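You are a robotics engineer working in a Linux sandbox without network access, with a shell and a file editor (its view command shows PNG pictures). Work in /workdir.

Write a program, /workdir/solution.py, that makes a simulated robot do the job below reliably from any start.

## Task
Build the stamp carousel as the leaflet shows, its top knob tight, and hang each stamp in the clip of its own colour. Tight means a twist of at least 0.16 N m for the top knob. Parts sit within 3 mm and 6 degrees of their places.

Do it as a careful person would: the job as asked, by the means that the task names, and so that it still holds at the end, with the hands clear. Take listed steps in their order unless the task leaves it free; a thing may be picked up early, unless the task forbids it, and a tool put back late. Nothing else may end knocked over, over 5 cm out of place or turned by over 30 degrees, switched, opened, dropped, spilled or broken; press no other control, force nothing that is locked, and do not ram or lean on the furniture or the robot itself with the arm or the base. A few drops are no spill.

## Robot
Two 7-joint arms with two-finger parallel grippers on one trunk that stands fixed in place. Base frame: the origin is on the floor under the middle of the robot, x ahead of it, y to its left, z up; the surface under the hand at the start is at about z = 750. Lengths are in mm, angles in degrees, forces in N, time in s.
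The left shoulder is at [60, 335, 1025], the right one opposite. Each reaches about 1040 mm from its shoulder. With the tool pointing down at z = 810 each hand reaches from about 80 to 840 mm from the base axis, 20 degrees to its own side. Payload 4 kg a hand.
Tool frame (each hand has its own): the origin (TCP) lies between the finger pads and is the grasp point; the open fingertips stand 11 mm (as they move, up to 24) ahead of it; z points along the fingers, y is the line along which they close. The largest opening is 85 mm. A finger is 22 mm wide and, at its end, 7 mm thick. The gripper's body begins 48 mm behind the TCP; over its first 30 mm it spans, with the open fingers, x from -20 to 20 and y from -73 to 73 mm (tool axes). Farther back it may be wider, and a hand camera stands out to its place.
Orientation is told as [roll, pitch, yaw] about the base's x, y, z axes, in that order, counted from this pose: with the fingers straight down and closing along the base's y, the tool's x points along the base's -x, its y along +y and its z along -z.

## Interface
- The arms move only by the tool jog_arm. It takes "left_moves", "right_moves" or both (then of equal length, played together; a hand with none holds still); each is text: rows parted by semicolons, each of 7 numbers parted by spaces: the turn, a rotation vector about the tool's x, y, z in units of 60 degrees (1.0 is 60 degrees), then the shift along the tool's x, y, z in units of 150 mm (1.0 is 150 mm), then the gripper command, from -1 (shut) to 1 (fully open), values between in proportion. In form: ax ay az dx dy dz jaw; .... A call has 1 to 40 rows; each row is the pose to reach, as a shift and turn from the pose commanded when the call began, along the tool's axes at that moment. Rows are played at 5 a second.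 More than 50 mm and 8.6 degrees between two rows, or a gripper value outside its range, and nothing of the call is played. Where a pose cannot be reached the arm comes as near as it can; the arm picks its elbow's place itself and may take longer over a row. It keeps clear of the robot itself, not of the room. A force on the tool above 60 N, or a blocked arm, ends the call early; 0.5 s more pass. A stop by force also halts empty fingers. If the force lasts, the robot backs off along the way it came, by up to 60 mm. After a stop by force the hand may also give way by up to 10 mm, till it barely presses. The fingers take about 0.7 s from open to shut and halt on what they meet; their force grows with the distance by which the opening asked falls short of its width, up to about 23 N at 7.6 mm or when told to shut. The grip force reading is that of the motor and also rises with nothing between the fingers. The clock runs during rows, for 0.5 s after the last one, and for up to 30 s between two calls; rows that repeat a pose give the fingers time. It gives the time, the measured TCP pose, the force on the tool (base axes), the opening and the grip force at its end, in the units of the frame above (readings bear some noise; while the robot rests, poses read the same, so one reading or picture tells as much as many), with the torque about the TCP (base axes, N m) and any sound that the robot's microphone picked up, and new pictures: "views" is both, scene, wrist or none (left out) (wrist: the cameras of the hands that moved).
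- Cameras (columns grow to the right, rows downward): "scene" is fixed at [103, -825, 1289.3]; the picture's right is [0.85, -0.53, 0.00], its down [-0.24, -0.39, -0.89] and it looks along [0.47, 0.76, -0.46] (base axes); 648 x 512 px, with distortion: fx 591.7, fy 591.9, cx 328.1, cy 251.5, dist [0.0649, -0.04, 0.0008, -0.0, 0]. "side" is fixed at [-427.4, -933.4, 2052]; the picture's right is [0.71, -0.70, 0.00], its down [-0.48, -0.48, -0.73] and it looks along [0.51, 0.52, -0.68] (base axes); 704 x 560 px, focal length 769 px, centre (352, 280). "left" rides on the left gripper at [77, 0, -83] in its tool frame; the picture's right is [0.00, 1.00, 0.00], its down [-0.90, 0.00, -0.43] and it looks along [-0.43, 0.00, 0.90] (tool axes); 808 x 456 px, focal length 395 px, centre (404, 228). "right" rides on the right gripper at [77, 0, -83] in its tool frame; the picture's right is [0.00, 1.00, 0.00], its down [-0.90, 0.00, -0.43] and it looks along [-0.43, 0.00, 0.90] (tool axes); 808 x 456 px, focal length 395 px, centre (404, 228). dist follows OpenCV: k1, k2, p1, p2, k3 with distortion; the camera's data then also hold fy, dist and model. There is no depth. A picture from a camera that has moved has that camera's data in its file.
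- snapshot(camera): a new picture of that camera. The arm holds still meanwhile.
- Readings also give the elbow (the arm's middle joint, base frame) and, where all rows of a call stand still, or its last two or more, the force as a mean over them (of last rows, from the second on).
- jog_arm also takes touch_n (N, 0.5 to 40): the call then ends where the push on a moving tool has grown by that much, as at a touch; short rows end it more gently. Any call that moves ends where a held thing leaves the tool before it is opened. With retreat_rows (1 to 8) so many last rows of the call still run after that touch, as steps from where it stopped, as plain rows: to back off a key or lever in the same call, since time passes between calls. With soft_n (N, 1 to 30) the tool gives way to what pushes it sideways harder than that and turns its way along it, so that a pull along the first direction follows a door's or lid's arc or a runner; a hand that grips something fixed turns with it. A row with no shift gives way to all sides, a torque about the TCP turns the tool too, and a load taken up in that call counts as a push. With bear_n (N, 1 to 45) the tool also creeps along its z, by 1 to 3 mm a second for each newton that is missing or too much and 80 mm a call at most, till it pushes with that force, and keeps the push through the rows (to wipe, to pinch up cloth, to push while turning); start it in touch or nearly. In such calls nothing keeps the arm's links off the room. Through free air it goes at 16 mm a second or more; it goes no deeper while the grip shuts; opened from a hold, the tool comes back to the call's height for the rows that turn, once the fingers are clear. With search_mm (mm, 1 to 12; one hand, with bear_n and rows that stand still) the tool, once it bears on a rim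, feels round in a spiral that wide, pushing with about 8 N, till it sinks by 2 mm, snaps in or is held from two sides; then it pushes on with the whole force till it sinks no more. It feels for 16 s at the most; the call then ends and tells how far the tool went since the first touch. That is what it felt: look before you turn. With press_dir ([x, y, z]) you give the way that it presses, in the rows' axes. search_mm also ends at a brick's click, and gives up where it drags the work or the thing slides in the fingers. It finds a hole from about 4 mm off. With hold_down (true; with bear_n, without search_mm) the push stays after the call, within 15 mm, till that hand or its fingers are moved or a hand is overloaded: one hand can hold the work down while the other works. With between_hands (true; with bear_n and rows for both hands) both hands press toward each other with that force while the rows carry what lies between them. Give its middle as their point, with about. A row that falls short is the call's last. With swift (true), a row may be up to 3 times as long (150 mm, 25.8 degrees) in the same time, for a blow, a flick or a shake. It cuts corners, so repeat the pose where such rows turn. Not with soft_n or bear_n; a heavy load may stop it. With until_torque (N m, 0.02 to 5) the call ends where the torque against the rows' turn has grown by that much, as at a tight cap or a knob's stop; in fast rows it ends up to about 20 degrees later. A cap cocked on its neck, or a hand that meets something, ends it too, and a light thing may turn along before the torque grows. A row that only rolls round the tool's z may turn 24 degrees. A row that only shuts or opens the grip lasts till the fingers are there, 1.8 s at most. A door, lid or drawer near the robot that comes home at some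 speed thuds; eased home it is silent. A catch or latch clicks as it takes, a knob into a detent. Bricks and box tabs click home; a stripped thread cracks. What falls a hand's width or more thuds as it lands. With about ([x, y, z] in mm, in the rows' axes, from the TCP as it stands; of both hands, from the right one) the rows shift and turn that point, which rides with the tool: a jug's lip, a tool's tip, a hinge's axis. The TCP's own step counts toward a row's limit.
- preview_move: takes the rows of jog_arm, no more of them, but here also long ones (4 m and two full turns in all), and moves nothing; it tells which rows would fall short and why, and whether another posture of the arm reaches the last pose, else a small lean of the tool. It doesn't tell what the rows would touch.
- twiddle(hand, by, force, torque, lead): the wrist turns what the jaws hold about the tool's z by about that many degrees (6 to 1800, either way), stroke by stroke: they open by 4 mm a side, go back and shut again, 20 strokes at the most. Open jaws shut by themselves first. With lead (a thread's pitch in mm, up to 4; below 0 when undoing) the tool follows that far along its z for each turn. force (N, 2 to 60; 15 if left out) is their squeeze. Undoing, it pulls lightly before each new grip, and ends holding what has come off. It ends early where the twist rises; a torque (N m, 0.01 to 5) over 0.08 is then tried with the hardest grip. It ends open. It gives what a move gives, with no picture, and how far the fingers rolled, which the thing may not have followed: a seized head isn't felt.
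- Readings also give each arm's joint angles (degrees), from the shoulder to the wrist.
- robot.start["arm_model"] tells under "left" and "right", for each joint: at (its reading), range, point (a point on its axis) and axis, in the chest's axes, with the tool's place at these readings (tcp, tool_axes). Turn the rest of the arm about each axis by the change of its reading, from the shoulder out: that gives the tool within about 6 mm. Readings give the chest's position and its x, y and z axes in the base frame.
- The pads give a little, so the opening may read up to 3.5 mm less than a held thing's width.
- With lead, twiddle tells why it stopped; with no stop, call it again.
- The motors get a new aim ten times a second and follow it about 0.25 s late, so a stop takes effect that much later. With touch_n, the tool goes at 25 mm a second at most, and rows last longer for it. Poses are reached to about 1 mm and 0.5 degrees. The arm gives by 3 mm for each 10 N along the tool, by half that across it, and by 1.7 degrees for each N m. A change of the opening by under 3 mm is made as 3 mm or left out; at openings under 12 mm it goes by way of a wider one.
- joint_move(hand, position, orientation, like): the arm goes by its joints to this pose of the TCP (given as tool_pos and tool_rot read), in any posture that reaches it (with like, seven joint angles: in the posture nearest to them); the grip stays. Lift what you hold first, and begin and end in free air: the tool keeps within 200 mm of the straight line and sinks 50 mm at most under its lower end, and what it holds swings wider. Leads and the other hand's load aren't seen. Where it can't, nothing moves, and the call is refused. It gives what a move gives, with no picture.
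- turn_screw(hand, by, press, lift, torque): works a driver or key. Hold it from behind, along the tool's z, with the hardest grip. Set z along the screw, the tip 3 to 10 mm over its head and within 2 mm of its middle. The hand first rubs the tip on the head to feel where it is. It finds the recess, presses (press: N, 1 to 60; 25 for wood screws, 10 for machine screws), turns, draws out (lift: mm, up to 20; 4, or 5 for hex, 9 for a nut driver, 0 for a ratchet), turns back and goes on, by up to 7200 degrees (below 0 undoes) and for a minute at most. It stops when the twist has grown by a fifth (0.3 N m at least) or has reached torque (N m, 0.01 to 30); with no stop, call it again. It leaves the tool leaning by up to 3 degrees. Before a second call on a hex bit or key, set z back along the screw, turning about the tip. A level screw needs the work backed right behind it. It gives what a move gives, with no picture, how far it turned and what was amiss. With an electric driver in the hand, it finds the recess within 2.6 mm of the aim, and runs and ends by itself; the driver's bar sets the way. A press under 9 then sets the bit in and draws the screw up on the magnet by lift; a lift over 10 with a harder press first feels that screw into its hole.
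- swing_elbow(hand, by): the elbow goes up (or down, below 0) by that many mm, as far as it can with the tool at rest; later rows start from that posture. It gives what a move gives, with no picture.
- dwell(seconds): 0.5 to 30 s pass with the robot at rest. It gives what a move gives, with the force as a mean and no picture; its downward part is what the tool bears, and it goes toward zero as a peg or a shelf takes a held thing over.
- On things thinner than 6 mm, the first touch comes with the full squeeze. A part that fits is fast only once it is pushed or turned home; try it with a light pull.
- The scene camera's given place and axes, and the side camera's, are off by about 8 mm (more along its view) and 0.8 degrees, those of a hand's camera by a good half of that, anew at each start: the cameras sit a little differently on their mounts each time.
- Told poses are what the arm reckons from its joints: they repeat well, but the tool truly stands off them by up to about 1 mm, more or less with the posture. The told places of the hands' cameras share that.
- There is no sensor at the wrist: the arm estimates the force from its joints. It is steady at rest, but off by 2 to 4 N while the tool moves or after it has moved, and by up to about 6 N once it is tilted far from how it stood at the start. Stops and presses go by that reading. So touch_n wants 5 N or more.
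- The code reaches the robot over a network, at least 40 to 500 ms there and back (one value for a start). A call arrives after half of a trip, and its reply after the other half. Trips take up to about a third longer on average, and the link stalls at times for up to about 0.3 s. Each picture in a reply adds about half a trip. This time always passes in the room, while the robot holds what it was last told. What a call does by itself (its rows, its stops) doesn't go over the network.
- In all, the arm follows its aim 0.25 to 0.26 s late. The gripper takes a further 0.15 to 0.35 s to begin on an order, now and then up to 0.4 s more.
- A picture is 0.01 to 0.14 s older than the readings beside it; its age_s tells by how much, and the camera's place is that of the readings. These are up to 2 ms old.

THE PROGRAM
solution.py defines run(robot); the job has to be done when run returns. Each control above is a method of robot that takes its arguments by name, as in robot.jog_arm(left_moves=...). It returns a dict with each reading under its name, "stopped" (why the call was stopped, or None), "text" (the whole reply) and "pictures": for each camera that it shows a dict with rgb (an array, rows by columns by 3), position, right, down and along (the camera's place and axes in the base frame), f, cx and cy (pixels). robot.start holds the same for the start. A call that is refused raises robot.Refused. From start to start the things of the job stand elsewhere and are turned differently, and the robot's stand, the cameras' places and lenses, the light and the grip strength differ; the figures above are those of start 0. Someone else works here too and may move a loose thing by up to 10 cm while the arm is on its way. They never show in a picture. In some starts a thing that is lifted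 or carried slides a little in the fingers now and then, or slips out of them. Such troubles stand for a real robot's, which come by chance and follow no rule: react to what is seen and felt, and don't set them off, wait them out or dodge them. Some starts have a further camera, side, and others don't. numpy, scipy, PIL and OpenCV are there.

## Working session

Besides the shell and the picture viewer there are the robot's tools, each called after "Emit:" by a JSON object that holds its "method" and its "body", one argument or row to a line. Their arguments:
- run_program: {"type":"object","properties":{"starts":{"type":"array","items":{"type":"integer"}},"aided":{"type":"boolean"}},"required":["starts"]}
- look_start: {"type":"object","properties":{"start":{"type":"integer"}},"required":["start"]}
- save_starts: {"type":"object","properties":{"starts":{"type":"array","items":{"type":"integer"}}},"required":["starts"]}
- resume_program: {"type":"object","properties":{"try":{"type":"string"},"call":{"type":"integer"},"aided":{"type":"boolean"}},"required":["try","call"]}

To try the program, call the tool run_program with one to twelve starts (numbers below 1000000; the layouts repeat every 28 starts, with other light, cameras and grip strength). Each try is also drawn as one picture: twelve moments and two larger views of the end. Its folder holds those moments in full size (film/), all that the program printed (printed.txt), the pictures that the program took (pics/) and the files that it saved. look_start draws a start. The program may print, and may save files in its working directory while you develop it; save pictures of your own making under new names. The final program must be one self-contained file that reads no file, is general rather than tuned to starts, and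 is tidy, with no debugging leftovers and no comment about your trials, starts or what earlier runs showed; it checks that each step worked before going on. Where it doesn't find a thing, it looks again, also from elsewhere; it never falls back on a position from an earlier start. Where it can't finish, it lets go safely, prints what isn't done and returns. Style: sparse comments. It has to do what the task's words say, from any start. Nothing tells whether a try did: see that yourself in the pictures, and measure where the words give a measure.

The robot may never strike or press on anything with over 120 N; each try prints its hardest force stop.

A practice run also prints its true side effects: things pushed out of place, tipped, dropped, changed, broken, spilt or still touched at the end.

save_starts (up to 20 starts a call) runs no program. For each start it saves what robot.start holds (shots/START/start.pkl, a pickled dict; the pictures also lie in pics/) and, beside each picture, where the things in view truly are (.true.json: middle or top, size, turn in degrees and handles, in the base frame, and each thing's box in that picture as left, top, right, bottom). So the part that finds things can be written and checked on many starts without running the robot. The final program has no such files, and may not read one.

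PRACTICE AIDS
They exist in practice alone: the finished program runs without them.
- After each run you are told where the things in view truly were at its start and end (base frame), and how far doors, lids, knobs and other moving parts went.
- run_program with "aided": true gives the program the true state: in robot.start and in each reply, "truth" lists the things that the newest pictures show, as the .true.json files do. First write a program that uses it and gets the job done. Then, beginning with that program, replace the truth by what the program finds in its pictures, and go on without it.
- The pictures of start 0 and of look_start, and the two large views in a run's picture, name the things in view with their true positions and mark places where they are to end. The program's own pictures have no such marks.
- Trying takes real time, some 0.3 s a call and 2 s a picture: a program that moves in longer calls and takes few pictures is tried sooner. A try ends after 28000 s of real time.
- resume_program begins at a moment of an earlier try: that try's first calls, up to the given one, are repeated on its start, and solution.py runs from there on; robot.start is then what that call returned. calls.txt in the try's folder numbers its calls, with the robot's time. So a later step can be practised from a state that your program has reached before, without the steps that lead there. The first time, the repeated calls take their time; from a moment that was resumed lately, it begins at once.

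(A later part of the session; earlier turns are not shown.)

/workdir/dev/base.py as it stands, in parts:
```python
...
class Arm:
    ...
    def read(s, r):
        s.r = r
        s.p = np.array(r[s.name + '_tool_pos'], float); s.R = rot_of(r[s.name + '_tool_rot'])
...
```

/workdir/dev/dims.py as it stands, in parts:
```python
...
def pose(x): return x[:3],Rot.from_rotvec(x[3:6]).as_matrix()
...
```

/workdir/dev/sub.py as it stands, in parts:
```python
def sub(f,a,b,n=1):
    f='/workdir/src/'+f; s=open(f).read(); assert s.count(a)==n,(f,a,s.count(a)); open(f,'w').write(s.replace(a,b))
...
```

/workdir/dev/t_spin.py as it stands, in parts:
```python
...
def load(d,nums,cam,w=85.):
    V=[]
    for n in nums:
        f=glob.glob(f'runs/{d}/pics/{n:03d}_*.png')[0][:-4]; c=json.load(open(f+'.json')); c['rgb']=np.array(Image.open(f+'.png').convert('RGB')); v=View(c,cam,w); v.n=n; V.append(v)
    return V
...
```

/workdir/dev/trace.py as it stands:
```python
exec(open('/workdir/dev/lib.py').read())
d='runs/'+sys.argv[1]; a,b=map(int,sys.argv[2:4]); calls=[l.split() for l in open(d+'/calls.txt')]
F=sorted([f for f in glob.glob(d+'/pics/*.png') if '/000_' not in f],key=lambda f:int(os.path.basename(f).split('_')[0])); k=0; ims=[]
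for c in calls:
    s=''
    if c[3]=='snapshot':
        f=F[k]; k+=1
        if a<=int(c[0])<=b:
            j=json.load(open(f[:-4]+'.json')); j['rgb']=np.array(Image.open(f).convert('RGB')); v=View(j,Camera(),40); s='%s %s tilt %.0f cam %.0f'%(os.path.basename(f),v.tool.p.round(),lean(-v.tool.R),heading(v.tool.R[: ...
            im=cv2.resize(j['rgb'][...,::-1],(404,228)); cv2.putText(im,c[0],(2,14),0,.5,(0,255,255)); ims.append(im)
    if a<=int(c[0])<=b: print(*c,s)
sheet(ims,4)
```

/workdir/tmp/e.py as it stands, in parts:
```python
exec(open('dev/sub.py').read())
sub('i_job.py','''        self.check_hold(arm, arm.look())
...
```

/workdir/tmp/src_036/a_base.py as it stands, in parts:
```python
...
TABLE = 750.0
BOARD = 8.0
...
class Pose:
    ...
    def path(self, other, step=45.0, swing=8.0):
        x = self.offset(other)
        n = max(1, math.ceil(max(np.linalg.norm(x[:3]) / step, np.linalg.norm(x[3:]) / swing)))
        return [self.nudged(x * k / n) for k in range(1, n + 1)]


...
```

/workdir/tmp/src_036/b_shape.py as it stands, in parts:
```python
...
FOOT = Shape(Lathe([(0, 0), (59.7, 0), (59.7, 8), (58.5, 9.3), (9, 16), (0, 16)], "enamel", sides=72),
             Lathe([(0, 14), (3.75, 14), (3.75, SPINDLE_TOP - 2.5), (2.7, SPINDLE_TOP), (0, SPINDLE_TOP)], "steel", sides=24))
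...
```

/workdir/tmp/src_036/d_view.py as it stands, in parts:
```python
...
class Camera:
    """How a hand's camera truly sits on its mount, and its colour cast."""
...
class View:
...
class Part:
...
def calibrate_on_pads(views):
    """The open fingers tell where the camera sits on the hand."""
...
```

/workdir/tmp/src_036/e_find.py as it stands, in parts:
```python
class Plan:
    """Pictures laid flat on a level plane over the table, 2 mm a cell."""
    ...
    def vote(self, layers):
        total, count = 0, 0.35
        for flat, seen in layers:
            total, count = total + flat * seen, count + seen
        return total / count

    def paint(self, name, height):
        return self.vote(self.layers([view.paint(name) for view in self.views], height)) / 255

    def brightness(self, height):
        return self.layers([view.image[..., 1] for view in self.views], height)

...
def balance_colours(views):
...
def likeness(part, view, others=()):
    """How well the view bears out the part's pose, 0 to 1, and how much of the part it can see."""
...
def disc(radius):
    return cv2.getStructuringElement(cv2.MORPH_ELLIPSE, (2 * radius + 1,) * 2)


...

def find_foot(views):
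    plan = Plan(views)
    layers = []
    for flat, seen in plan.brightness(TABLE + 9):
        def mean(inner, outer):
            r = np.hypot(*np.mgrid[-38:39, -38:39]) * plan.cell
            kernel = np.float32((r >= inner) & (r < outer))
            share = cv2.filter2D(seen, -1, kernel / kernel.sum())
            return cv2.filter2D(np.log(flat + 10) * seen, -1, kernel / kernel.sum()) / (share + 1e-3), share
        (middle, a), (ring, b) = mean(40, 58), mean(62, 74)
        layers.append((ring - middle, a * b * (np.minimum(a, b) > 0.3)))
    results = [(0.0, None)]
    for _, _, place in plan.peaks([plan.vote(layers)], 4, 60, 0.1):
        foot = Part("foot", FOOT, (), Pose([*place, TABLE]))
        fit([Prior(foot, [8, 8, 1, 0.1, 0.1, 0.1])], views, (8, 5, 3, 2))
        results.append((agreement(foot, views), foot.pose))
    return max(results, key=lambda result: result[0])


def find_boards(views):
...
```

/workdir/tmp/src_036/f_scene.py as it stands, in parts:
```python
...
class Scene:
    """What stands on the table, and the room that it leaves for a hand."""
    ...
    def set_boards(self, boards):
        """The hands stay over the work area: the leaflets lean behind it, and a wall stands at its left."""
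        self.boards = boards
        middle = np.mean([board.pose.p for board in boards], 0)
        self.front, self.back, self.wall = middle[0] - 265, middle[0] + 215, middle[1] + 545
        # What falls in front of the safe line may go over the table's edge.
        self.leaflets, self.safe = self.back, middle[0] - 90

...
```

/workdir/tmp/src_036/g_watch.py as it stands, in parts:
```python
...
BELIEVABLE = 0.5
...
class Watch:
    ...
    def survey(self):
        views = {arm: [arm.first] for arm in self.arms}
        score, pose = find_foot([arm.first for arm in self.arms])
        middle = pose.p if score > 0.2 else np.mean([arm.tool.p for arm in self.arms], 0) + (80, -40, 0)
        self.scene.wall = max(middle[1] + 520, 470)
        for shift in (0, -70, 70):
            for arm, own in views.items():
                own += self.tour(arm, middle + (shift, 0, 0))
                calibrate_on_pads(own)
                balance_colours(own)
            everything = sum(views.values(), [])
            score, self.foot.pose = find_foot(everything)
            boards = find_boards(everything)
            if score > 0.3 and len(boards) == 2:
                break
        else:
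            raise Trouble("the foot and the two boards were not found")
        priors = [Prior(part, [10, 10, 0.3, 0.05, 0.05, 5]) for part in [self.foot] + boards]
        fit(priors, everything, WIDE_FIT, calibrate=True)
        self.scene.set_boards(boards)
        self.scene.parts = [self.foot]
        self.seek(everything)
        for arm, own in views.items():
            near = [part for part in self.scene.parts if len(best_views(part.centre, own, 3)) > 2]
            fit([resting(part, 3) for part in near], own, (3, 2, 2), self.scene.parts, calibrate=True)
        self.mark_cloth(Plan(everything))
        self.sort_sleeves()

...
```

```bash
cd /workdir; export OMP_NUM_THREADS=1 OPENBLAS_NUM_THREADS=1; python dev/trace.py 037_start971 1 53 | grep snapshot; cat dev/lib.py; sed -n 1,102p src/g_watch.py
```

```text
3 13.4 s snapshot 004_left.png [306. 290. 982.] tilt 0 cam 180
5 20.3 s snapshot 007_left.png [415. 296. 982.] tilt 0 cam 180
7 26.3 s snapshot 010_left.png [429. 163. 982.] tilt 0 cam -90
9 29.0 s snapshot 012_left.png [429. 333. 983.] tilt 0 cam -90
11 35.2 s snapshot 015_left.png [542. 296. 982.] tilt 0 cam -0
13 40.8 s snapshot 018_left.png [429. 369. 982.] tilt 0 cam 90
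16 55.8 s snapshot 023_right.png [ 276. -205.  982.] tilt 0 cam -180
18 58.2 s snapshot 025_right.png [ 416. -205.  982.] tilt 0 cam -180
20 65.0 s snapshot 028_right.png [429. -70. 982.] tilt 0 cam 90
22 67.6 s snapshot 030_right.png [ 430. -240.  982.] tilt 0 cam 90
24 73.7 s snapshot 033_right.png [ 544. -204.  981.] tilt 0 cam -0
26 79.4 s snapshot 036_right.png [ 430. -278.  982.] tilt 0 cam -90
29 97.0 s snapshot 041_left.png [301. 271. 982.] tilt 0 cam -180
31 102.8 s snapshot 044_left.png [345. 296. 982.] tilt 0 cam 180
33 109.7 s snapshot 047_left.png [359. 163. 982.] tilt 0 cam -90
35 112.8 s snapshot 049_left.png [359. 333. 982.] tilt 0 cam -90
37 119.1 s snapshot 052_left.png [471. 296. 982.] tilt 0 cam -0
39 124.6 s snapshot 054_left.png [358. 369. 982.] tilt 0 cam 90
42 139.3 s snapshot 059_right.png [ 244. -169.  982.] tilt 0 cam 180
44 141.7 s snapshot 061_right.png [ 345. -204.  982.] tilt 0 cam 180
46 148.8 s snapshot 064_right.png [359. -69. 982.] tilt 0 cam 90
48 151.6 s snapshot 066_right.png [ 359. -240.  982.] tilt 0 cam 90
50 157.7 s snapshot 069_right.png [ 473. -204.  982.] tilt 0 cam -0
52 163.5 s snapshot 071_right.png [ 359. -278.  982.] tilt 0 cam -90
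import pickle,time,glob,json,sys,os,re
os.chdir('/workdir')
for _f in sorted(glob.glob('src/[a-y]_*.py')): exec(compile(open(_f).read(),_f,'exec'))
np.set_printoptions(precision=2,suppress=True,linewidth=170)
def survey_dir(s): return sorted(glob.glob(f'runs/00[67]_start{s}'))[-1]
LAY=[0,3,7,10,11,13,17,19,20,21,23,26]
def load_views(s):
    L=pickle.load(open(survey_dir(s)+'/log.pkl','rb')); C={'left':Camera(),'right':Camera()}
    V=[View(c,C[h],w) for h,c,w in L]
    for v,(h,c,w) in zip(V,L): v.hand=h
    return V,C
def truth_of(s):
    T={}
    for f in glob.glob(f'shots/{s}/pics/*.true.json'):
        for t in json.load(open(f))['things']:
            if 'centre' in t: T[(t['name'],tuple(t['centre']))]=t
    return list(T.values())
def crop(v,parts,size=200,half=None,at=None,gamma=.7):
    U=[v.pixels(p.pose(outline(p,v)[0])) for p in parts]; U=np.vstack(U) if U else np.zeros((0,2))
    c=v.pixels(parts[0].centre if at is None else at)
    if half is None: half=parts[0].shape.radius*1.15
    h=half*v.focal/max(v.eye.local(parts[0].centre if at is None else at)[2],30); s=size/2/h
    A=np.array([[s,0,size/2-c[0]*s],[0,s,size/2-c[1]*s]])
    im=cv2.warpAffine((255*(v.rgb/255.)**gamma).astype(np.uint8),A,(size,size),flags=cv2.INTER_CUBIC)
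    for u in U@A[:,:2].T+A[:,2]:
        if (u>=0).all() and (u<size-1).all(): im[int(u[1]+.5):int(u[1]+.5)+1+(size>250),int(u[0]+.5):int(u[0]+.5)+1+(size>250)]=(0,255,0)
    return im[...,::-1].copy()
def sheet(ims,n,path='tmp/a.png'):
    ims=list(ims); ims+=[ims[0]*0]*(-len(ims)%n); cv2.imwrite(path,np.vstack([np.hstack(ims[i:i+n]) for i in range(0,len(ims),n)]))
def match(p,T):
    key={'knob':'knob','first sleeve':'sleeve','second sleeve':'sleeve','large wheel':'large clip','small wheel':'small clip','foot':'foot','board':'board'}.get(p.name,p.name.split()[0]+' hand')
    c=[t for t in T if key in t['name']]
    if not c: return None
    return min(c,key=lambda t:np.linalg.norm(p.centre-t['centre']))
def load_found(s,views=False):
    L,cal=pickle.load(open(f'tmp/found{s}.pkl','rb')); K={p.name:p for p in kit()}; P=[];B=[]
    for n,p,R in L:
        if n=='board': B.append(Part(n,PLANK,(),Pose(p,R)))
        elif n=='foot': P.append(Part(n,FOOT,(),Pose(p,R)))
        else: P.append(K[n].at(Pose(p,R)))
    if not views: return P,B
    V,C=load_views(s)
    for h in C: C[h].error,C[h].grey=cal[h]
    for v in V: v.remount()
    return P,B,V
from PIL import Image
class Run:
    def __init__(s,d):
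        s.d='runs/'+d if os.path.isdir('runs/'+d) else sorted(glob.glob(f'runs/{d}*'))[-1]; s.L={l['n']:l for l in pickle.load(open(s.d+'/looks.pkl','rb'))}
        s.F=dict(zip(s.L,[f[:-4] for f in sorted(glob.glob(s.d+'/pics/*.png'),key=lambda f:int(os.path.basename(f).split('_')[0])) if '/000_' not in f]))
    def view(s,n):
        l=s.L[n]; f=s.F[n]; c=json.load(open(f+'.json')); c['rgb']=np.array(Image.open(f+'.png').convert('RGB'))
        cam=Camera(); cam.error,cam.grey=l['err'],l['grey']; v=View(c,cam,l['w']); v.n=n; return v
    def parts(s,n):
        K={p.name:p for p in kit()+[Part('foot',FOOT)]}; l=s.L[n]; out={}
        for k,(p,R,m,there) in l['parts'].items():
            K[k].pose=Pose(p,R); K[k].mounted=m
            if there: out[k]=K[k]
        return out
    def held(s,n,v):
        h=s.L[n]['held']
        if h: return {p.name:p for p in kit()+[Part('foot',FOOT)]}[h[0]].at(v.tool@Pose(h[1],h[2]))
def job_at(run,n,lay=None):
    """A dry job in the state of that look."""
    lay=int(run.d.split('start')[-1])%28 if lay is None else lay
    rb=Fake(lay); job=Job(rb); rb.bind(job); l=run.L[n]
    job.scene.set_boards([Part('board',PLANK,(),Pose(p,R)) for p,R in l['boards']]); job.scene.parts=[]
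    for k,(p,R,m,there) in l['parts'].items():
        part=job.foot if k=='foot' else job.parts[k]; part.pose,part.mounted=Pose(p,R),m
        if there: job.scene.add(part)
    job.site=job.foot.pose.p
    return job


STACK = {"first sleeve": FOOT_TOP, "large wheel": FOOT_TOP + SLEEVE, "second sleeve": FOOT_TOP + SLEEVE + HUB,
         "small wheel": FOOT_TOP + 2 * SLEEVE + HUB, "knob": FOOT_TOP + 2 * SLEEVE + 2 * HUB}
UNSCREWED = 6.0
BELIEVABLE = 0.5
WIDE_FIT = 8, 5, 3, 2, 2


def is_stamp(part):
    return part.shape in (LARGE_STAMP, SMALL_STAMP)


def is_wheel(part):
    return part.shape in (LARGE_WHEEL, SMALL_WHEEL)


def is_elusive(part):
    """A lying sleeve mirrors the table, so that pictures show it only roughly."""
    return part.shape is TUBE and lean(part.pose.R) > 45


def resting(part, sideways):
    level = lean(part.pose.R) < 2.5
    return Prior(part, [sideways, sideways, 1.0] + [0.2 if level else 2.0] * 2 + [3 * sideways])


class Watch:
    """Finds the parts with the hands' cameras and keeps track of them."""

    def __init__(self, robot):
        self.scene = Scene()
        self.arms = [Arm(robot, name, self.scene) for name in ("left", "right")]
        self.foot = Part("foot", FOOT)
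        self.parts = {part.name: part for part in kit()}
        self.vain_hunts, self.dice = {}, np.random.default_rng(0)

    def loose(self):
        return [part for part in self.scene.parts if not part.mounted and part is not self.foot]

    def mounted(self):
        return [part for part in self.scene.parts if part.mounted]

    def missing(self):
        held = [arm.held for arm in self.arms]
        return [part for part in self.parts.values() if part not in self.scene.parts and part not in held]

    def forget(self, parts):
        self.scene.parts = self.scene.besides(*parts)
        for part in parts:
            part.mounted = False

    def wheel_of(self, stamp):
        return self.parts["large wheel" if stamp.shape is LARGE_STAMP else "small wheel"]

    def seat(self, part):
        """Where the part belongs. A stamp's label faces outward; the others keep their turn."""
        if not is_stamp(part):
            return stood_up(part.pose, self.foot.pose.p + UP * STACK[part.name])
        wheel = self.wheel_of(part)
        out = wheel.pose.R @ toward(90 * wheel.colours.index(part.colours[0]))
        return Pose(wheel.pose(5 * UP) + wheel.shape.reach * out - part.shape.seat * UP, yawed(heading(out) + 90))

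    def over_seat(self, part):
        if part.pose is None or is_stamp(part) and not self.wheel_of(part).mounted:
            return False
        off = part.pose.p - self.seat(part).p
        return across(off) < 35 and off[2] > -10

    def take(self, arm):
        for other in self.arms:
            if other is not arm:
                other.park()
        return arm

    def nearest(self, place):
        return min(self.arms, key=lambda arm: (not arm.held, across(place - arm.chain.shoulder)))

    def view_from(self, arm, place, side):
        """A picture with the camera high over that place, or as near as the arm gets."""
        place = np.r_[place[:2], TABLE + (290 if arm.held else 232)] - 77 * toward(side)
        place[:2] = np.minimum(place[:2], (self.scene.back, self.scene.wall - 130))
        out = (place - arm.chain.shoulder) * (1, 1, 0)
        place += unit(out) * (np.clip(across(out), 250, 600 if arm.held else 630) - across(out))
        route = arm.route([Pose(place, hand_down(side))])
        if route is None:
            return []
        self.take(arm).go(route)
        if not arm.held and arm.width < 60:
            arm.jaws(85)
        return [arm.look()]

    def circle(self, place):
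        """Pictures of a place from three sides."""
        arm, start = self.nearest(place), self.dice.uniform(-25, 25)
        sides = start + np.array([180, -100 * arm.side, 10 * arm.side])
        return [view for side in sides for view in self.view_from(arm, place + 95 * toward(side), side)]

    def tour(self, arm, middle):
        stops = (-290, 250, 180), (-150, 250, 180), (-60, 40, -90), (-60, 210, -90), (130, 250, 0), (-60, 400, 90)
        return [view for x, y, side in stops for view in self.view_from(arm, middle + (x, arm.side * y, 0), arm.side * side)]
```

View /workdir/tmp/a.png

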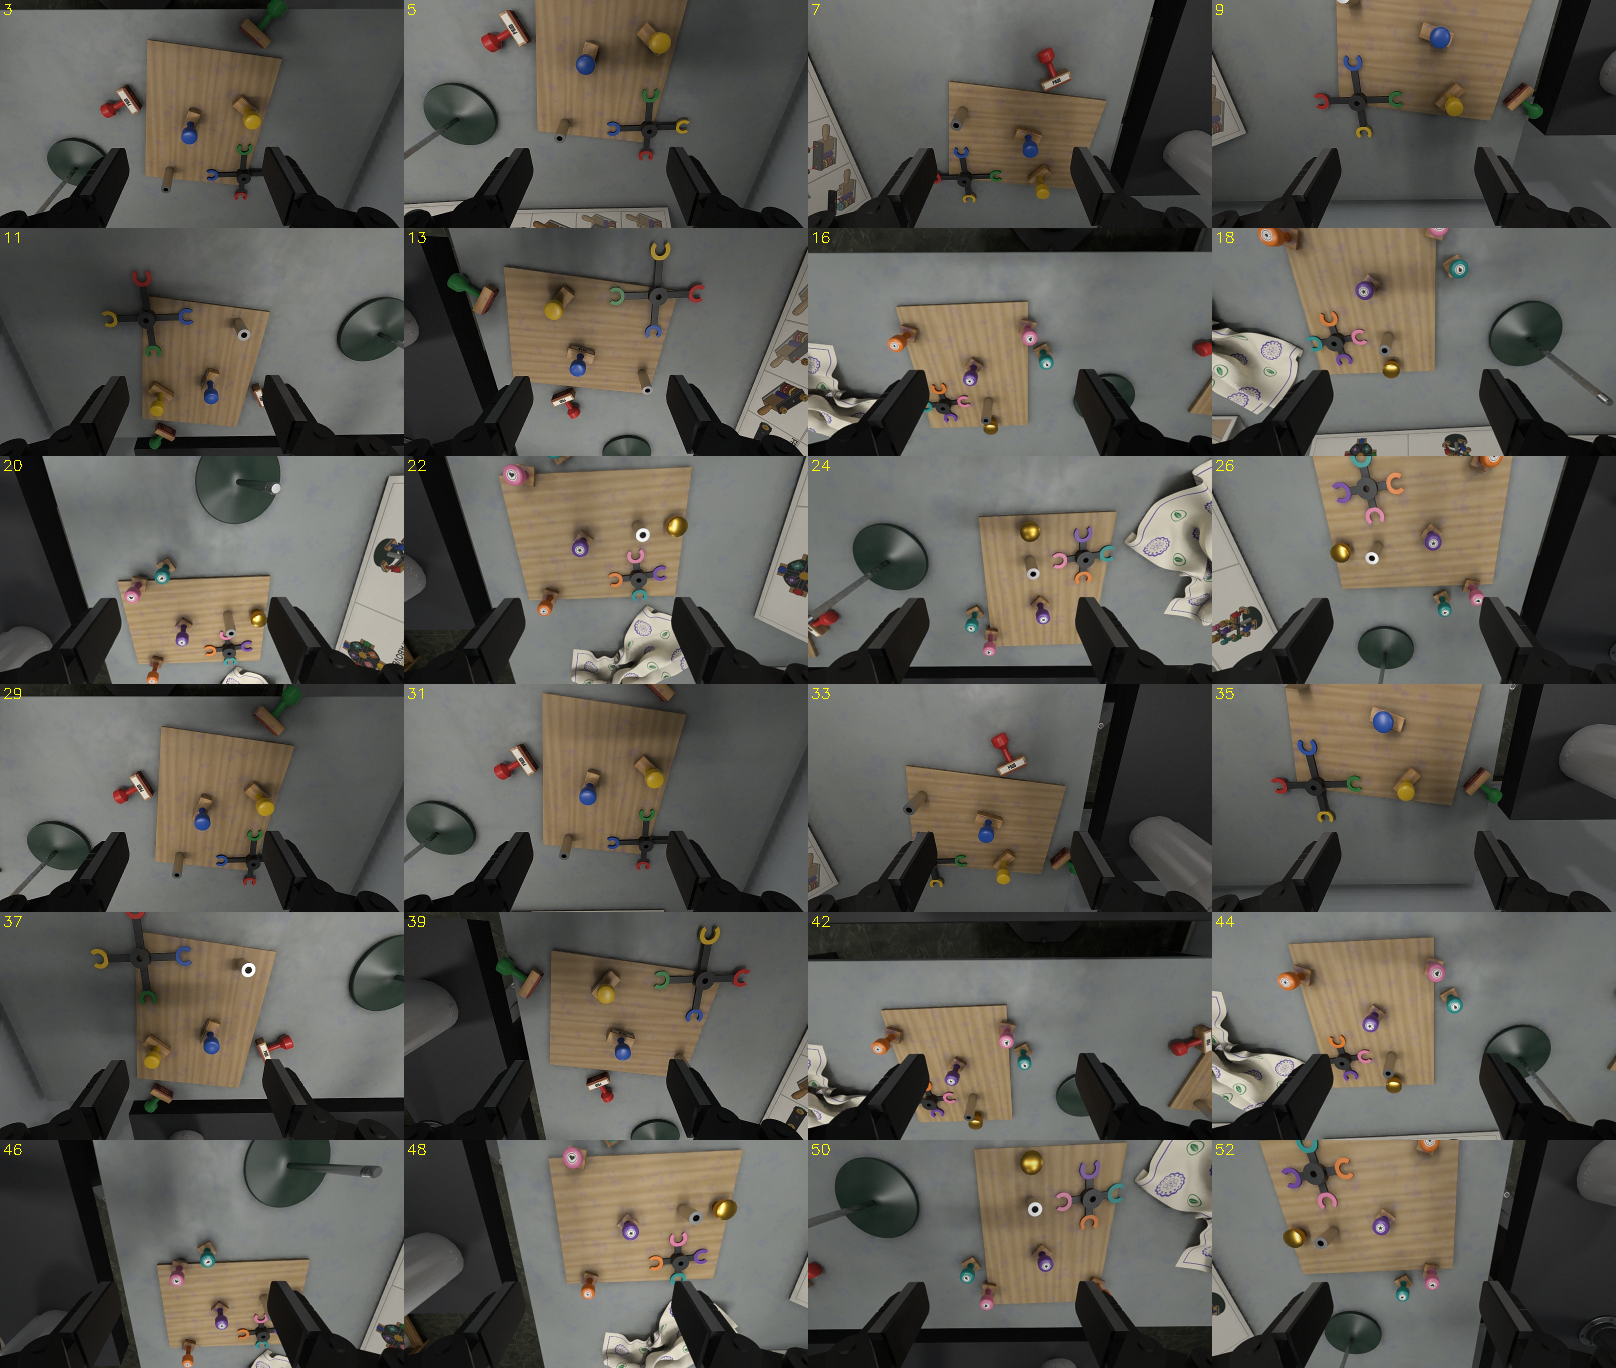

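```bash
cd /workdir; export OMP_NUM_THREADS=1 OPENBLAS_NUM_THREADS=1; cat > dev/t_971.py <<'E'
exec(open('/workdir/dev/lib.py').read())
d=sys.argv[1]
def own(hand,cam):
    V=[]
    for f in sorted(glob.glob(f'runs/{d}/pics/*_{hand}.png'),key=lambda f:int(os.path.basename(f).split('_')[0]))[:19]:
        c=json.load(open(f[:-4]+'.json')); c['rgb']=np.array(Image.open(f).convert('RGB')); V.append(View(c,cam,85.))
    return V
L,R=own('left',Camera()),own('right',Camera())
s,p=find_foot([L[0],R[0]]); print('first',s,p and p.p)
for n in 7,13,19:
    for o in L,R: calibrate_on_pads(o[:n]); balance_colours(o[:n])
    E=L[:n]+R[:n]; s,p=find_foot(E); B=find_boards(E); print(n,s,p and p.p,[b.pose.p for b in B])
    E=L[n-6:n]+R[n-6:n]; s,p=find_foot(E); B=find_boards(E); print(' newest',s,p and p.p,[b.pose.p for b in B])
    for o in L,R:
        s,p=find_foot(o[n-6:n]); print('  one',s,p and p.p)
    pl=Plan(L[:n]+R[:n]); w=pl.paint('wood',TABLE+BOARD); cv2.imwrite(f'tmp/w{n}.png',np.clip(w*255,0,255))
print(L[0].camera.grey,R[0].camera.grey, L[0].camera.error,R[0].camera.error)
E
python dev/t_971.py 037_start971; grep -n "wood" src/*.py; grep -n "def balance_colours" -A25 src/*.py; grep -n "class Plan" -A75 src/e_find.py
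```

```text
first 0.4228495722550381 [488.69  45.96 751.17]
7 0.1664479127717187 [165.27 346.28 751.1 ] [array([402., 298., 750.]), array([ 422., -270.,  750.])]
 newest 0.16644791277171866 [165.27 346.28 751.1 ] [array([402., 298., 750.]), array([ 422., -270.,  750.])]
  one 0.16644791277171866 [165.27 346.28 751.1 ]
  one 0.7814376701503478 [485.05  -8.95 748.84]
13 0.15769826500579584 [168.56 343.46 752.92] [array([402., 298., 750.]), array([ 422., -270.,  750.])]
 newest 0.761966699734672 [484.82  -9.76 750.64] [array([402., 298., 750.]), array([ 422., -270.,  750.])]
  one 0.7747335813393597 [484.81 -10.07 750.48]
  one 0.7814332040432702 [484.97  -9.38 749.95]
19 0.15357992681672056 [167.6  342.78 751.76] [array([402., 298., 750.]), array([ 422., -270.,  750.])]
 newest 0.7693713406827615 [484.84  -9.79 750.87] [array([404., 298., 750.]), array([ 424., -270.,  750.])]
  one 0.7657500878641718 [484.92  -9.84 750.91]
  one 0.7827155944393308 [484.78  -9.62 750.57]
[120.89 122.92 119.43] [119.3 122.9 120.2] [ 2.97 -0.49 -5.52 -0.63  0.49  0.33] [ 4.29  5.11  5.53 -0.48  0.13  0.24]
src/b_shape.py:139:    shape = Shape(Box(hx - 1, hy - 1.1, 0, 3, "rubber"), Box(hx, hy, 3, block, "wood"), Lathe(handle, "0"))
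src/b_shape.py:151:PLANK = Shape(Box(135, 105, 0, BOARD, "wood"), pitch=8)
src/b_shape.py:156:LARGE_STAMP.paints[(abs(LARGE_STAMP.normals[:, 1]) > 0.9) & (LARGE_STAMP.paints == "wood")] = "label"
src/d_view.py:11:    "wood": (29, 8, 0.2, 0.66, 0.2, 9), "black": (0, 999, -1, 0.3, -1, 0.7), "table": (0, 999, -1, 0.1, 0.45, 1.6),
src/e_find.py:88:    """The part's colours, each with its weight and its points. Wood tells little, since the boards are of wood too."""
src/e_find.py:89:    names = {str(k): colour for k, colour in enumerate(part.colours)} | {"wood": "wood", "black": "black"}
src/e_find.py:91:    return [(colour, 0.3 if colour == "wood" else 1, i) for colour, i in groups if len(i)]
src/e_find.py:269:    steel = (1 - plan.blur(plan.paint("wood", TABLE + 17), 3)) * cv2.erode(covered, disc(8))
src/e_find.py:304:    wood = np.minimum(plan.paint("wood", TABLE + BOARD), 0.6)
src/e_find.py:310:        votes.append(cv2.filter2D(wood, -1, kernel / kernel.sum()))
src/e_find.py:70:def balance_colours(views):
src/e_find.py-71-    spots = grid(np.arange(300, 640, 6.0), np.arange(-420, 420, 6.0), [TABLE])
src/e_find.py-72-    colours = np.vstack([view.pick(view.image, view.pixels(spots[view.shows(spots)])) for view in views]) + 1
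src/e_find.py-73-    tint, grey = colours / colours.mean(1, keepdims=True), np.ones(3)
src/e_find.py-74-    for spread in (0.16, 0.08, 0.04):
src/e_find.py-75-        plain = (abs(tint - grey).max(1) < spread) & (colours.mean(1) > 50)
src/e_find.py-76-        grey = np.median(tint[plain], 0)
src/e_find.py-77-    views[0].camera.grey = (grey * np.median(colours[plain])).astype(np.float32)
src/e_find.py-78-    for view in views:
src/e_find.py-79-        view.maps = {key: m for key, m in view.maps.items() if key == "edges"}
src/e_find.py-80-
src/e_find.py-81-
src/e_find.py-82-def best_views(point, views, count):
src/e_find.py-83-    seen = [view for view in views if view.shows(point + 12 * CORNERS).mean() > 0.6]
src/e_find.py-84-    return sorted(seen, key=lambda view: np.linalg.norm(view.eye.p - point))[:count]
src/e_find.py-85-
src/e_find.py-86-
src/e_find.py-87-def paint_groups(part):
src/e_find.py-88-    """The part's colours, each with its weight and its points. Wood tells little, since the boards are of wood too."""
src/e_find.py-89-    names = {str(k): colour for k, colour in enumerate(part.colours)} | {"wood": "wood", "black": "black"}
src/e_find.py-90-    groups = [(colour, np.flatnonzero(part.shape.paints == key)) for key, colour in names.items()]
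src/e_find.py-91-    return [(colour, 0.3 if colour == "wood" else 1, i) for colour, i in groups if len(i)]
src/e_find.py-92-
src/e_find.py-93-
src/e_find.py-94-def gleam(sleeve, view):
src/e_find.py-95-    """How clearly a bright streak runs along the sleeve from end to end and no farther, 0 to 1."""
3:class Plan:
4-    """Pictures laid flat on a level plane over the table, 2 mm a cell."""
5-
6-    cell = 2.0
7-
8-    def __init__(self, views, front=100, back=880):
9-        self.views, self.corner = views, np.array([front, -720.0])
10-        self.cells = round((back - front) / self.cell), 700
11-
12-    def layers(self, images, height):
13-        ends = np.float32([[0, 0], [9, 0], [9, 9], [0, 9]])
14-        for view, image in zip(self.views, images):
15-            below = (view.eye.p[:2] - self.corner) / self.cell + ends
16-            pixels = view.eye.local(np.c_[self.corner + self.cell * below, np.full(4, height)])
17-            frame = np.array([[view.focal, 0, view.middle[0]], [0, view.focal, view.middle[1]], [0, 0, 1]])
18-            H = np.linalg.lstsq(np.c_[below[:, ::-1], np.ones(4)], pixels @ frame.T, rcond=None)[0].T
19-            flat, seen = (cv2.warpPerspective(m, H, self.cells[::-1], flags=cv2.INTER_LINEAR | cv2.WARP_INVERSE_MAP)
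20-                          for m in (image, view.free))
21-            depth = np.add.outer(H[2, 1] * np.arange(self.cells[0]), H[2, 0] * np.arange(self.cells[1])) + H[2, 2]
22-            yield flat.astype(np.float32), (seen * (depth > 40) * np.clip((620 - depth) / 250, 0, 1)).astype(np.float32)
23-
24-    def vote(self, layers):
25-        total, count = 0, 0.35
26-        for flat, seen in layers:
27-            total, count = total + flat * seen, count + seen
28-        return total / count
29-
30-    def paint(self, name, height):
31-        return self.vote(self.layers([view.paint(name) for view in self.views], height)) / 255
32-
33-    def brightness(self, height):
34-        return self.layers([view.image[..., 1] for view in self.views], height)
35-
36-    def dark_spots(self, height, radius, ring):
37-        """High where a dark disc has a brighter ring all round it."""
38-        n = round(ring / self.cell)
39-        kernel = (abs(np.hypot(*np.mgrid[-n:n + 1, -n:n + 1]) - ring / self.cell) < 0.5).astype(np.uint8)
40-        layers = []
41-        for flat, seen in self.brightness(height):
42-            middle = cv2.GaussianBlur(flat, (0, 0), radius / self.cell / 2)
43-            like = np.clip(1 - (middle + 8) / (cv2.erode(flat, kernel) + 8), 0, 0.6)
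44-            layers.append((like, cv2.erode(seen, kernel)))
45-        return self.vote(layers)
46-
47-    def blur(self, image, width):
48-        return cv2.GaussianBlur(image, (0, 0), width / self.cell)
49-
50-    def index(self, points):
51-        cell = np.clip(np.rint((points[..., :2] - self.corner) / self.cell), 0, np.array(self.cells) - 1).astype(int)
52-        return cell[..., 0], cell[..., 1]
53-
54-    def places(self):
55-        return self.corner + self.cell * np.moveaxis(np.indices(self.cells), 0, -1)
56-
57-    def peaks(self, stack, count, apart, least):
58-        """The best cells of a stack of maps: value, layer and place."""
59-        stack, places, found = np.array(stack), self.places(), []
60-        best, layer = stack.max(0), stack.argmax(0)
61-        for _ in range(count):
62-            i = np.unravel_index(best.argmax(), best.shape)
63-            if best[i] < least:
64-                break
65-            found.append((best[i], layer[i], places[i]))
66-            best[np.linalg.norm(places - places[i], axis=-1) < apart] = -9
67-        return found
68-
69-
70-def balance_colours(views):
71-    spots = grid(np.arange(300, 640, 6.0), np.arange(-420, 420, 6.0), [TABLE])
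72-    colours = np.vstack([view.pick(view.image, view.pixels(spots[view.shows(spots)])) for view in views]) + 1
73-    tint, grey = colours / colours.mean(1, keepdims=True), np.ones(3)
74-    for spread in (0.16, 0.08, 0.04):
75-        plain = (abs(tint - grey).max(1) < spread) & (colours.mean(1) > 50)
76-        grey = np.median(tint[plain], 0)
77-    views[0].camera.grey = (grey * np.median(colours[plain])).astype(np.float32)
78-    for view in views:[ WARN:0@5.860] global loadsave.cpp:1063 imwrite_ Unsupported depth image for selected encoder is fallbacked to CV_8U.
```

```bash
cd /workdir; export OMP_NUM_THREADS=1 OPENBLAS_NUM_THREADS=1; cat > dev/t_971b.py <<'E'
exec(open('/workdir/dev/lib.py').read())
d=sys.argv[1]
def own(hand,cam):
    V=[]
    for f in sorted(glob.glob(f'runs/{d}/pics/*_{hand}.png'),key=lambda f:int(os.path.basename(f).split('_')[0]))[:19]:
        c=json.load(open(f[:-4]+'.json')); c['rgb']=np.array(Image.open(f).convert('RGB')); V.append(View(c,cam,85.)); V[-1].n=os.path.basename(f)
    return V
L,R=own('left',Camera()),own('right',Camera())
for o in L,R: calibrate_on_pads(o); balance_colours(o)
def peaks(views):
    plan = Plan(views)
    layers = []
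    for flat, seen in plan.brightness(TABLE + 9):
        def mean(inner, outer):
            r = np.hypot(*np.mgrid[-38:39, -38:39]) * plan.cell
            kernel = np.float32((r >= inner) & (r < outer))
            share = cv2.filter2D(seen, -1, kernel / kernel.sum())
            return cv2.filter2D(np.log(flat + 10) * seen, -1, kernel / kernel.sum()) / (share + 1e-3), share
        (middle, a), (ring, b) = mean(40, 58), mean(62, 74)
        layers.append((ring - middle, a * b * (np.minimum(a, b) > 0.3)))
    return [(round(float(a),2),*map(int,c)) for a,b,c in plan.peaks([plan.vote(layers)], 8, 60, 0.1)]
for n in 7,13,19: print(n,peaks(L[:n]+R[:n]))
print(peaks(L[7:13]+R[7:13]))
for v in L[:13]+R[:13]:
    print(v.n,[np.round(likeness(Part('foot',FOOT,(),Pose([*p,750])),v,[]),2) for p in [(489,46),(485,-10)]])
E
python dev/t_971b.py 037_start971; cat runs/037_start971/*.txt | grep -i -n "foot" | head; sed -n 189,330p src/g_watch.py
```

```text
7 [(0.47, 168, 344), (0.39, 166, -20), (0.38, 170, -308), (0.37, 168, 282), (0.37, 168, -188), (0.33, 164, -368), (0.3, 172, 222), (0.3, 168, 106)]
13 [(0.48, 162, -10), (0.42, 168, 342), (0.39, 166, -318), (0.39, 166, 278), (0.36, 166, -194), (0.33, 162, 86), (0.33, 482, -12), (0.3, 168, 218)]
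19 [(0.48, 162, -10), (0.46, 168, 342), (0.41, 170, -312), (0.41, 168, 282), (0.38, 166, -194), (0.37, 168, 102), (0.36, 482, -10), (0.34, 166, -372)]
[(0.4, 480, -8), (0.4, 162, -10), (0.36, 166, 280), (0.36, 166, -316), (0.34, 168, 342), (0.33, 166, -200), (0.31, 162, 52), (0.27, 428, -470)]
000_left.png [array([0.31, 0.97]), array([0.04, 0.84])]
004_left.png [array([0.36, 0.45]), array([0.03, 0.59])]
007_left.png [array([0.31, 0.86]), array([0.05, 0.55])]
010_left.png [array([0.  , 0.36]), array([0., 0.])]
012_left.png [array([0., 0.]), array([0., 0.])]
015_left.png [array([0.04, 0.87]), array([0.74, 0.61])]
018_left.png [array([0.03, 0.56]), array([0.65, 0.36])]
041_left.png [array([0.07, 0.38]), array([0.75, 0.51])]
044_left.png [array([0.04, 0.72]), array([0.73, 0.78])]
047_left.png [array([0.  , 0.32]), array([0., 0.])]
049_left.png [array([0., 0.]), array([0., 0.])]
052_left.png [array([0.04, 0.81]), array([0.71, 0.47])]
054_left.png [array([0.04, 0.33]), array([0.61, 0.31])]
000_right.png [array([0.29, 0.47]), array([0.04, 0.7 ])]
023_right.png [array([0.06, 0.27]), array([0.83, 0.25])]
025_right.png [array([0.03, 0.86]), array([0.72, 1.  ])]
028_right.png [array([0.09, 0.32]), array([0.66, 0.71])]
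030_right.png [array([0., 0.]), array([0., 0.])]
033_right.png [array([0.04, 0.82]), array([0.72, 0.96])]
036_right.png [array([0.04, 0.61]), array([0.71, 0.78])]
059_right.png [array([0. , 0.1]), array([0.79, 0.29])]
061_right.png [array([0.05, 0.68]), array([0.72, 0.56])]
064_right.png [array([0.1 , 0.28]), array([0.61, 0.74])]
066_right.png [array([0., 0.]), array([0., 0.])]
069_right.png [array([0.03, 0.62]), array([0.75, 0.89])]
071_right.png [array([0.04, 0.54]), array([0.61, 0.66])]
80:the foot and the two boards were not found
    def hunt(self):
        """Finds lost parts again: round their last places, all over the table, along its back, and where it seemed to be."""
        middle = np.mean([board.pose.p for board in self.scene.boards], 0) + self.dice.uniform(-45, 45, 3)
        fresh = [part for part in self.missing() if self.vain_hunts.get(part, 0) < 2] or self.missing()
        places = [part.centre for part in fresh if part.pose is not None]
        views, hints = [], []

        def rounds():
            yield from map(self.circle, places)
            first = self.nearest(places[0] if places else middle)
            for arm in sorted(self.arms, key=lambda arm: arm is not first):
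                yield self.tour(arm, middle + (60, 0, 0))
            for y in 0, 280, -280:
                yield self.circle(np.r_[self.scene.back, middle[1] + y, TABLE])
            yield from map(self.circle, hints[:2])

        for new in filter(None, rounds()):
            self.review(new)
            hints = self.seek(views + new)
            if views:
                self.seek(new)
            views += new
            if not set(fresh) & set(self.missing()):
                break
        self.vain_hunts = {part: self.vain_hunts.get(part, 0) + 1 for part in self.missing()}

    def check_hold(self, arm, view):
        """Measures how the part sits in the fingers. False if it cannot be made out there."""
        part, waist, others = arm.held, arm.grip.waist, self.scene.parts
        part.pose = view.tool @ arm.grip.pose
        read_label(part, [view], others)
        expected = outline(part, view, others)[2].sum() + 1e-6
        jaws, axis = view.tool.R[:, 1], part.pose.R[:, 2]
        axes = np.c_[cross(jaws, axis), jaws, axis]

        def fitted(swing, shift, spin, play=3, reaches=WIDE_FIT):
            trial = part.at(spun(part.pose, spin))
            Prior(trial, [1] * 6, pivot=waist).move(np.r_[-shift * UP, swing * jaws])
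            fit([Prior(trial, [3, 0.5, play, 0.7, 5, 8], axes, waist)], [view], reaches, others)
            # A pose gains nothing by hiding edges, and large swings are unlikely.
            shown = min(1, outline(trial, view, others)[2].sum() / expected)
            swung = abs(part.pose.offset(trial.pose)[3:] @ jaws)
            return agreement(trial, [view], others) * math.sqrt(shown) - swung / 400, trial.pose

        score, pose = fitted(0, 0, 0, 0.15, (3, 2, 2))
        results = [(score + 0.035, pose)]
        turns = grid((0, 6, -6), (0, 4), (4, -4, 8, -8, 13, -13)) if is_wheel(part) and score < 0.6 else ()
        for start in [*grid((0, 8, -8, 18, -18), (0, 4, -3, 8), [0]), *turns]:
            if len(results) > 1 and max(score for score, _ in results) > 0.73:
                break
            results.append(fitted(*start))
        score, part.pose = max(results, key=lambda result: result[0])
        arm.grip.pose = view.tool.inverse() @ part.pose
        return score > BELIEVABLE - 0.1

    def carry_along(self, base, before):
        """What hangs on the foot or on a wheel follows it."""
        for part in self.mounted():
            if base is self.foot:
                part.pose = part.pose + (base.pose.p - before.p)
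            elif is_stamp(part) and self.wheel_of(part) is base:
                part.pose = base.pose @ before.inverse() @ part.pose

    def check_wheel(self, wheel, views, others):
        """Measures a mounted wheel's turn and tilt; it spins freely."""
        before, seat = wheel.pose, self.seat(wheel)
        others = [part for part in others if not (part.mounted and is_stamp(part) and self.wheel_of(part) is wheel)]

        def fitted(spin):
            trial = wheel.at(spun(seat, spin))
            fit([Prior(trial, [0.7, 0.7, 0.7, 1.5, 1.5, 8], pivot=np.zeros(3))], views, WIDE_FIT, others)
            return agreement(trial, views, others), trial.pose

        score, pose = fitted(0)
        if score < BELIEVABLE and max(likeness(wheel, view, others)[1] for view in views) > 0.2:
            spins = sorted(range(0, 360, 5), key=lambda spin: -agreement(wheel.at(spun(seat, spin)), views, others))
            score, pose = max([(score + 0.08, pose)] + [fitted(spin) for spin in spins[:3]], key=lambda result: result[0])
        if score > 0.3:
            wheel.pose = pose
            self.carry_along(wheel, before)
        return score

    def check_carousel(self, views):
        """Measures where the foot and its wheels stand. False if the views do not show them there."""
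        others = self.scene.parts + [arm.held for arm in self.arms if arm.held]
        before = self.foot.pose
        fit([Prior(self.foot, [3, 3, 0.7, 0.1, 0.1, 0.1], pivot=np.zeros(3))], views, WIDE_FIT, others)
        self.carry_along(self.foot, before)
        scores = [self.check_wheel(wheel, views, others) for wheel in filter(is_wheel, self.mounted())]
        return agreement(self.foot, views, others) > 0.4 or max(scores, default=0) > BELIEVABLE

    def find_carousel(self):
        for _ in range(3):
            views, before = self.circle(self.foot.pose.p), self.foot.pose
            if views and self.check_carousel(views):
                return views
            score, pose = find_foot(views) if views else (0, None)
            if score > 0.3:
                before, self.foot.pose = self.foot.pose, pose
                self.carry_along(self.foot, before)
                if self.check_carousel(views):
                    return views
        raise Trouble("the carousel is no longer to be found")

    def seen_seated(self, part, views):
        """True if the views show the part in its place, or so near it that it need only be set right there."""
        seat, pivot = self.seat(part), UP * (part.shape.seat if is_stamp(part) else 0)
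        others = self.scene.besides(part)

        def fitted(pose):
            trial = part.at(pose)
            if is_wheel(part):
                self.check_wheel(trial, views, others)
            else:
                fit([Prior(trial, [1.5, 1.5, 1.5, 3, 3, 10], pivot=pivot)], views, WIDE_FIT, others)
            off = np.linalg.norm(trial.pose(pivot) - pose(pivot))
            near = off < 3 + 2 * is_stamp(part) and lean(trial.pose.R) < 6 + 9 * is_stamp(part)
            return agreement(trial, views, others) * near, trial.pose

        starts = [seat] + [seat + UNSCREWED * UP] * (part.shape is KNOB)
        if is_stamp(part):
            starts = [stood_up(part.pose, seat.p)] * (across(part.centre - seat.p) < 10) + [spun(seat, a) for a in (0, 30, -30)]
        score, pose = 0, None
        for start in starts:
            if score < 0.68:
                score, pose = max((score, pose), fitted(start), key=lambda result: result[0])
        # An empty clip looks a little like its stamp in a single view.
        if score < BELIEVABLE + (0.05 if is_stamp(part) and len(views) < 2 else -0.07):
            return False
        self.scene.parts = others + [part]
        part.pose, part.mounted = pose, True
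        return True
```

```bash
cd /workdir; export OMP_NUM_THREADS=1 OPENBLAS_NUM_THREADS=1; grep -n "def set_boards" -A14 src/f_scene.py; grep -n "find_foot" src/*.py
python - <<'E'
exec(open('dev/sub.py').read())
sub('src/e_find.py','''def find_foot(views):
    plan = Plan(views)
''','''def find_foot(views):
    """Looks for a dark disc. The plan begins near the table's front edge, since the floor beyond is dark too."""
    plan = Plan(views, 220)
''')
sub('src/e_find.py','plan.peaks([plan.vote(layers)], 4, 60, 0.1)','plan.peaks([plan.vote(layers)], 8, 60, 0.1)')
sub('src/g_watch.py','for shift in (0, -70, 70):','for shift, least in (0, BELIEVABLE), (-70, 0.4), (70, 0.3):')
sub('src/g_watch.py','''            if score > 0.3 and len(boards) == 2:
                break
''','''            if score > least and len(boards) == 2:
                break
            # Pictures from before and after a thing was moved do not agree, so each round starts afresh.
            views = {arm: [] for arm in self.arms}
''')
E
diff -r src tmp/src_036
cat > dev/t_foot.py <<'E'
exec(open('/workdir/dev/lib.py').read())
for d in sys.argv[1:]:
    def own(hand,cam):
        V=[]
        for f in sorted(glob.glob(f'{d}/pics/*_{hand}.png'),key=lambda f:int(os.path.basename(f).split('_')[0]))[:7]:
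            c=json.load(open(f[:-4]+'.json')); c['rgb']=np.array(Image.open(f).convert('RGB')); V.append(View(c,cam,85.))
        return V
    L,R=own('left',Camera()),own('right',Camera())
    s0,p0=find_foot([L[0],R[0]])
    for o in L,R: calibrate_on_pads(o); balance_colours(o)
    t=time.time(); s,p=find_foot(L+R); t=time.time()-t; B=find_boards(L+R); S=Scene(); S.set_boards(B)
    print(d,'%.2f'%s0,p0 and p0.p.round(),'| %.2f'%s,p and p.p.round(),'%.1fs'%t,len(B),round(S.front),flush=True)
E
ls -d runs/03[4-7]_* > tmp/l; (python dev/t_foot.py $(awk 'NR%2' tmp/l) > tmp/o1 & python dev/t_foot.py $(awk 'NR%2==0' tmp/l) > tmp/o2; wait); sort tmp/o1 tmp/o2
```

```text
15:    def set_boards(self, boards):
16-        """The hands stay over the work area: the leaflets lean behind it, and a wall stands at its left."""
17-        self.boards = boards
18-        middle = np.mean([board.pose.p for board in boards], 0)
19-        self.front, self.back, self.wall = middle[0] - 265, middle[0] + 215, middle[1] + 545
20-        # What falls in front of the safe line may go over the table's edge.
21-        self.leaflets, self.safe = self.back, middle[0] - 90
22-
23-    def add(self, part):
24-        """A part that has rolled far back shows how much room there is before the leaflets."""
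25-        self.parts.append(part)
26-        x, _, z = part.cloud().T
27-        self.leaflets = max(self.leaflets, (x - 0.75 * (z - TABLE)).max() + 12)
28-
29-    def besides(self, *parts):
src/e_find.py:283:def find_foot(views):
src/g_watch.py:105:        score, pose = find_foot([arm.first for arm in self.arms])
src/g_watch.py:114:            score, self.foot.pose = find_foot(everything)
src/g_watch.py:285:            score, pose = find_foot(views) if views else (0, None)
runs/034_start236 0.63 [560. -39. 757.] | 0.65 [565. -39. 752.] 1.1s 2 280
runs/034_start70 0.47 [ 600. -101.  749.] | 0.64 [ 599. -104.  752.] 1.1s 2 246
runs/034_start74 0.53 [497. -45. 750.] | 0.74 [496. -41. 750.] 1.1s 2 169
runs/034_start78 0.57 [480.   1. 754.] | 0.66 [484.   2. 751.] 1.0s 2 189
runs/035_start266 0.65 [598. -96. 756.] | 0.63 [ 598. -103.  751.] 1.0s 2 245
runs/035_start295 0.48 [567. -93. 752.] | 0.54 [565. -88. 750.] 1.0s 2 188
runs/035_start324 0.67 [514.  10. 746.] | 0.64 [516.  13. 750.] 1.1s 2 242
runs/035_start354 0.60 [491. -36. 748.] | 0.67 [496. -39. 751.] 1.0s 2 169
runs/035_start386 0.56 [475.   0. 757.] | 0.68 [482.  -0. 750.] 1.1s 2 189
runs/035_start417 0.40 [614. -66. 749.] | 0.63 [621. -68. 748.] 1.1s 2 268
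runs/035_start449 0.70 [508.  25. 749.] | 0.58 [507.  22. 750.] 1.0s 2 237
runs/035_start478 0.47 [414.  -6. 746.] | 0.70 [418.  -6. 750.] 1.1s 2 142
runs/036_start445 0.49 [619. -62. 746.] | 0.67 [621. -69. 750.] 1.0s 2 268
runs/036_start512 0.53 [585.  48. 752.] | 0.62 [585.  43. 751.] 1.0s 2 274
runs/036_start558 0.56 [543.  32. 754.] | 0.72 [546.  31. 750.] 1.0s 2 227
runs/036_start598 0.61 [633. -79. 754.] | 0.76 [638. -82. 751.] 1.0s 2 269
runs/036_start616 0.43 [586. -51. 753.] | 0.68 [590. -54. 751.] 1.0s 2 240
runs/036_start671 0.44 [532.  25. 749.] | 0.75 [530.  20. 751.] 1.1s 2 262
runs/036_start706 0.66 [453.   7. 745.] | 0.65 [451.   9. 751.] 1.1s 2 198
runs/036_start739 0.41 [623. -36. 747.] | 0.72 [624. -40. 750.] 1.0s 2 256
runs/037_start759 0.42 [463.  22. 752.] | 0.67 [462.  20. 750.] 1.1s 2 181
runs/037_start788 0.58 [517. -81. 750.] | 0.60 [518. -78. 751.] 1.0s 2 202
runs/037_start817 0.76 [508. -78. 745.] | 0.69 [503. -79. 750.] 1.1s 2 121
runs/037_start847 0.58 [570.  29. 749.] | 0.57 [566.  30. 750.] 1.1s 2 278
runs/037_start877 0.52 [575. -90. 750.] | 0.62 [575. -87. 750.] 1.1s 2 260
runs/037_start909 0.49 [436.  26. 749.] | 0.75 [430.  20. 750.] 1.1s 2 140
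runs/037_start941 0.59 [ 498. -142.  753.] | 0.65 [ 497. -140.  753.] 1.2s 2 187
runs/037_start971 0.42 [489.  46. 751.] | 0.17 [165. 346. 751.] 1.0s 2 147
Traceback (most recent call last):
  File "<stdin>", line 2, in <module>
  File "<string>", line 2, in sub
FileNotFoundError: [Errno 2] No such file or directory: '/workdir/src/src/e_find.py'
```

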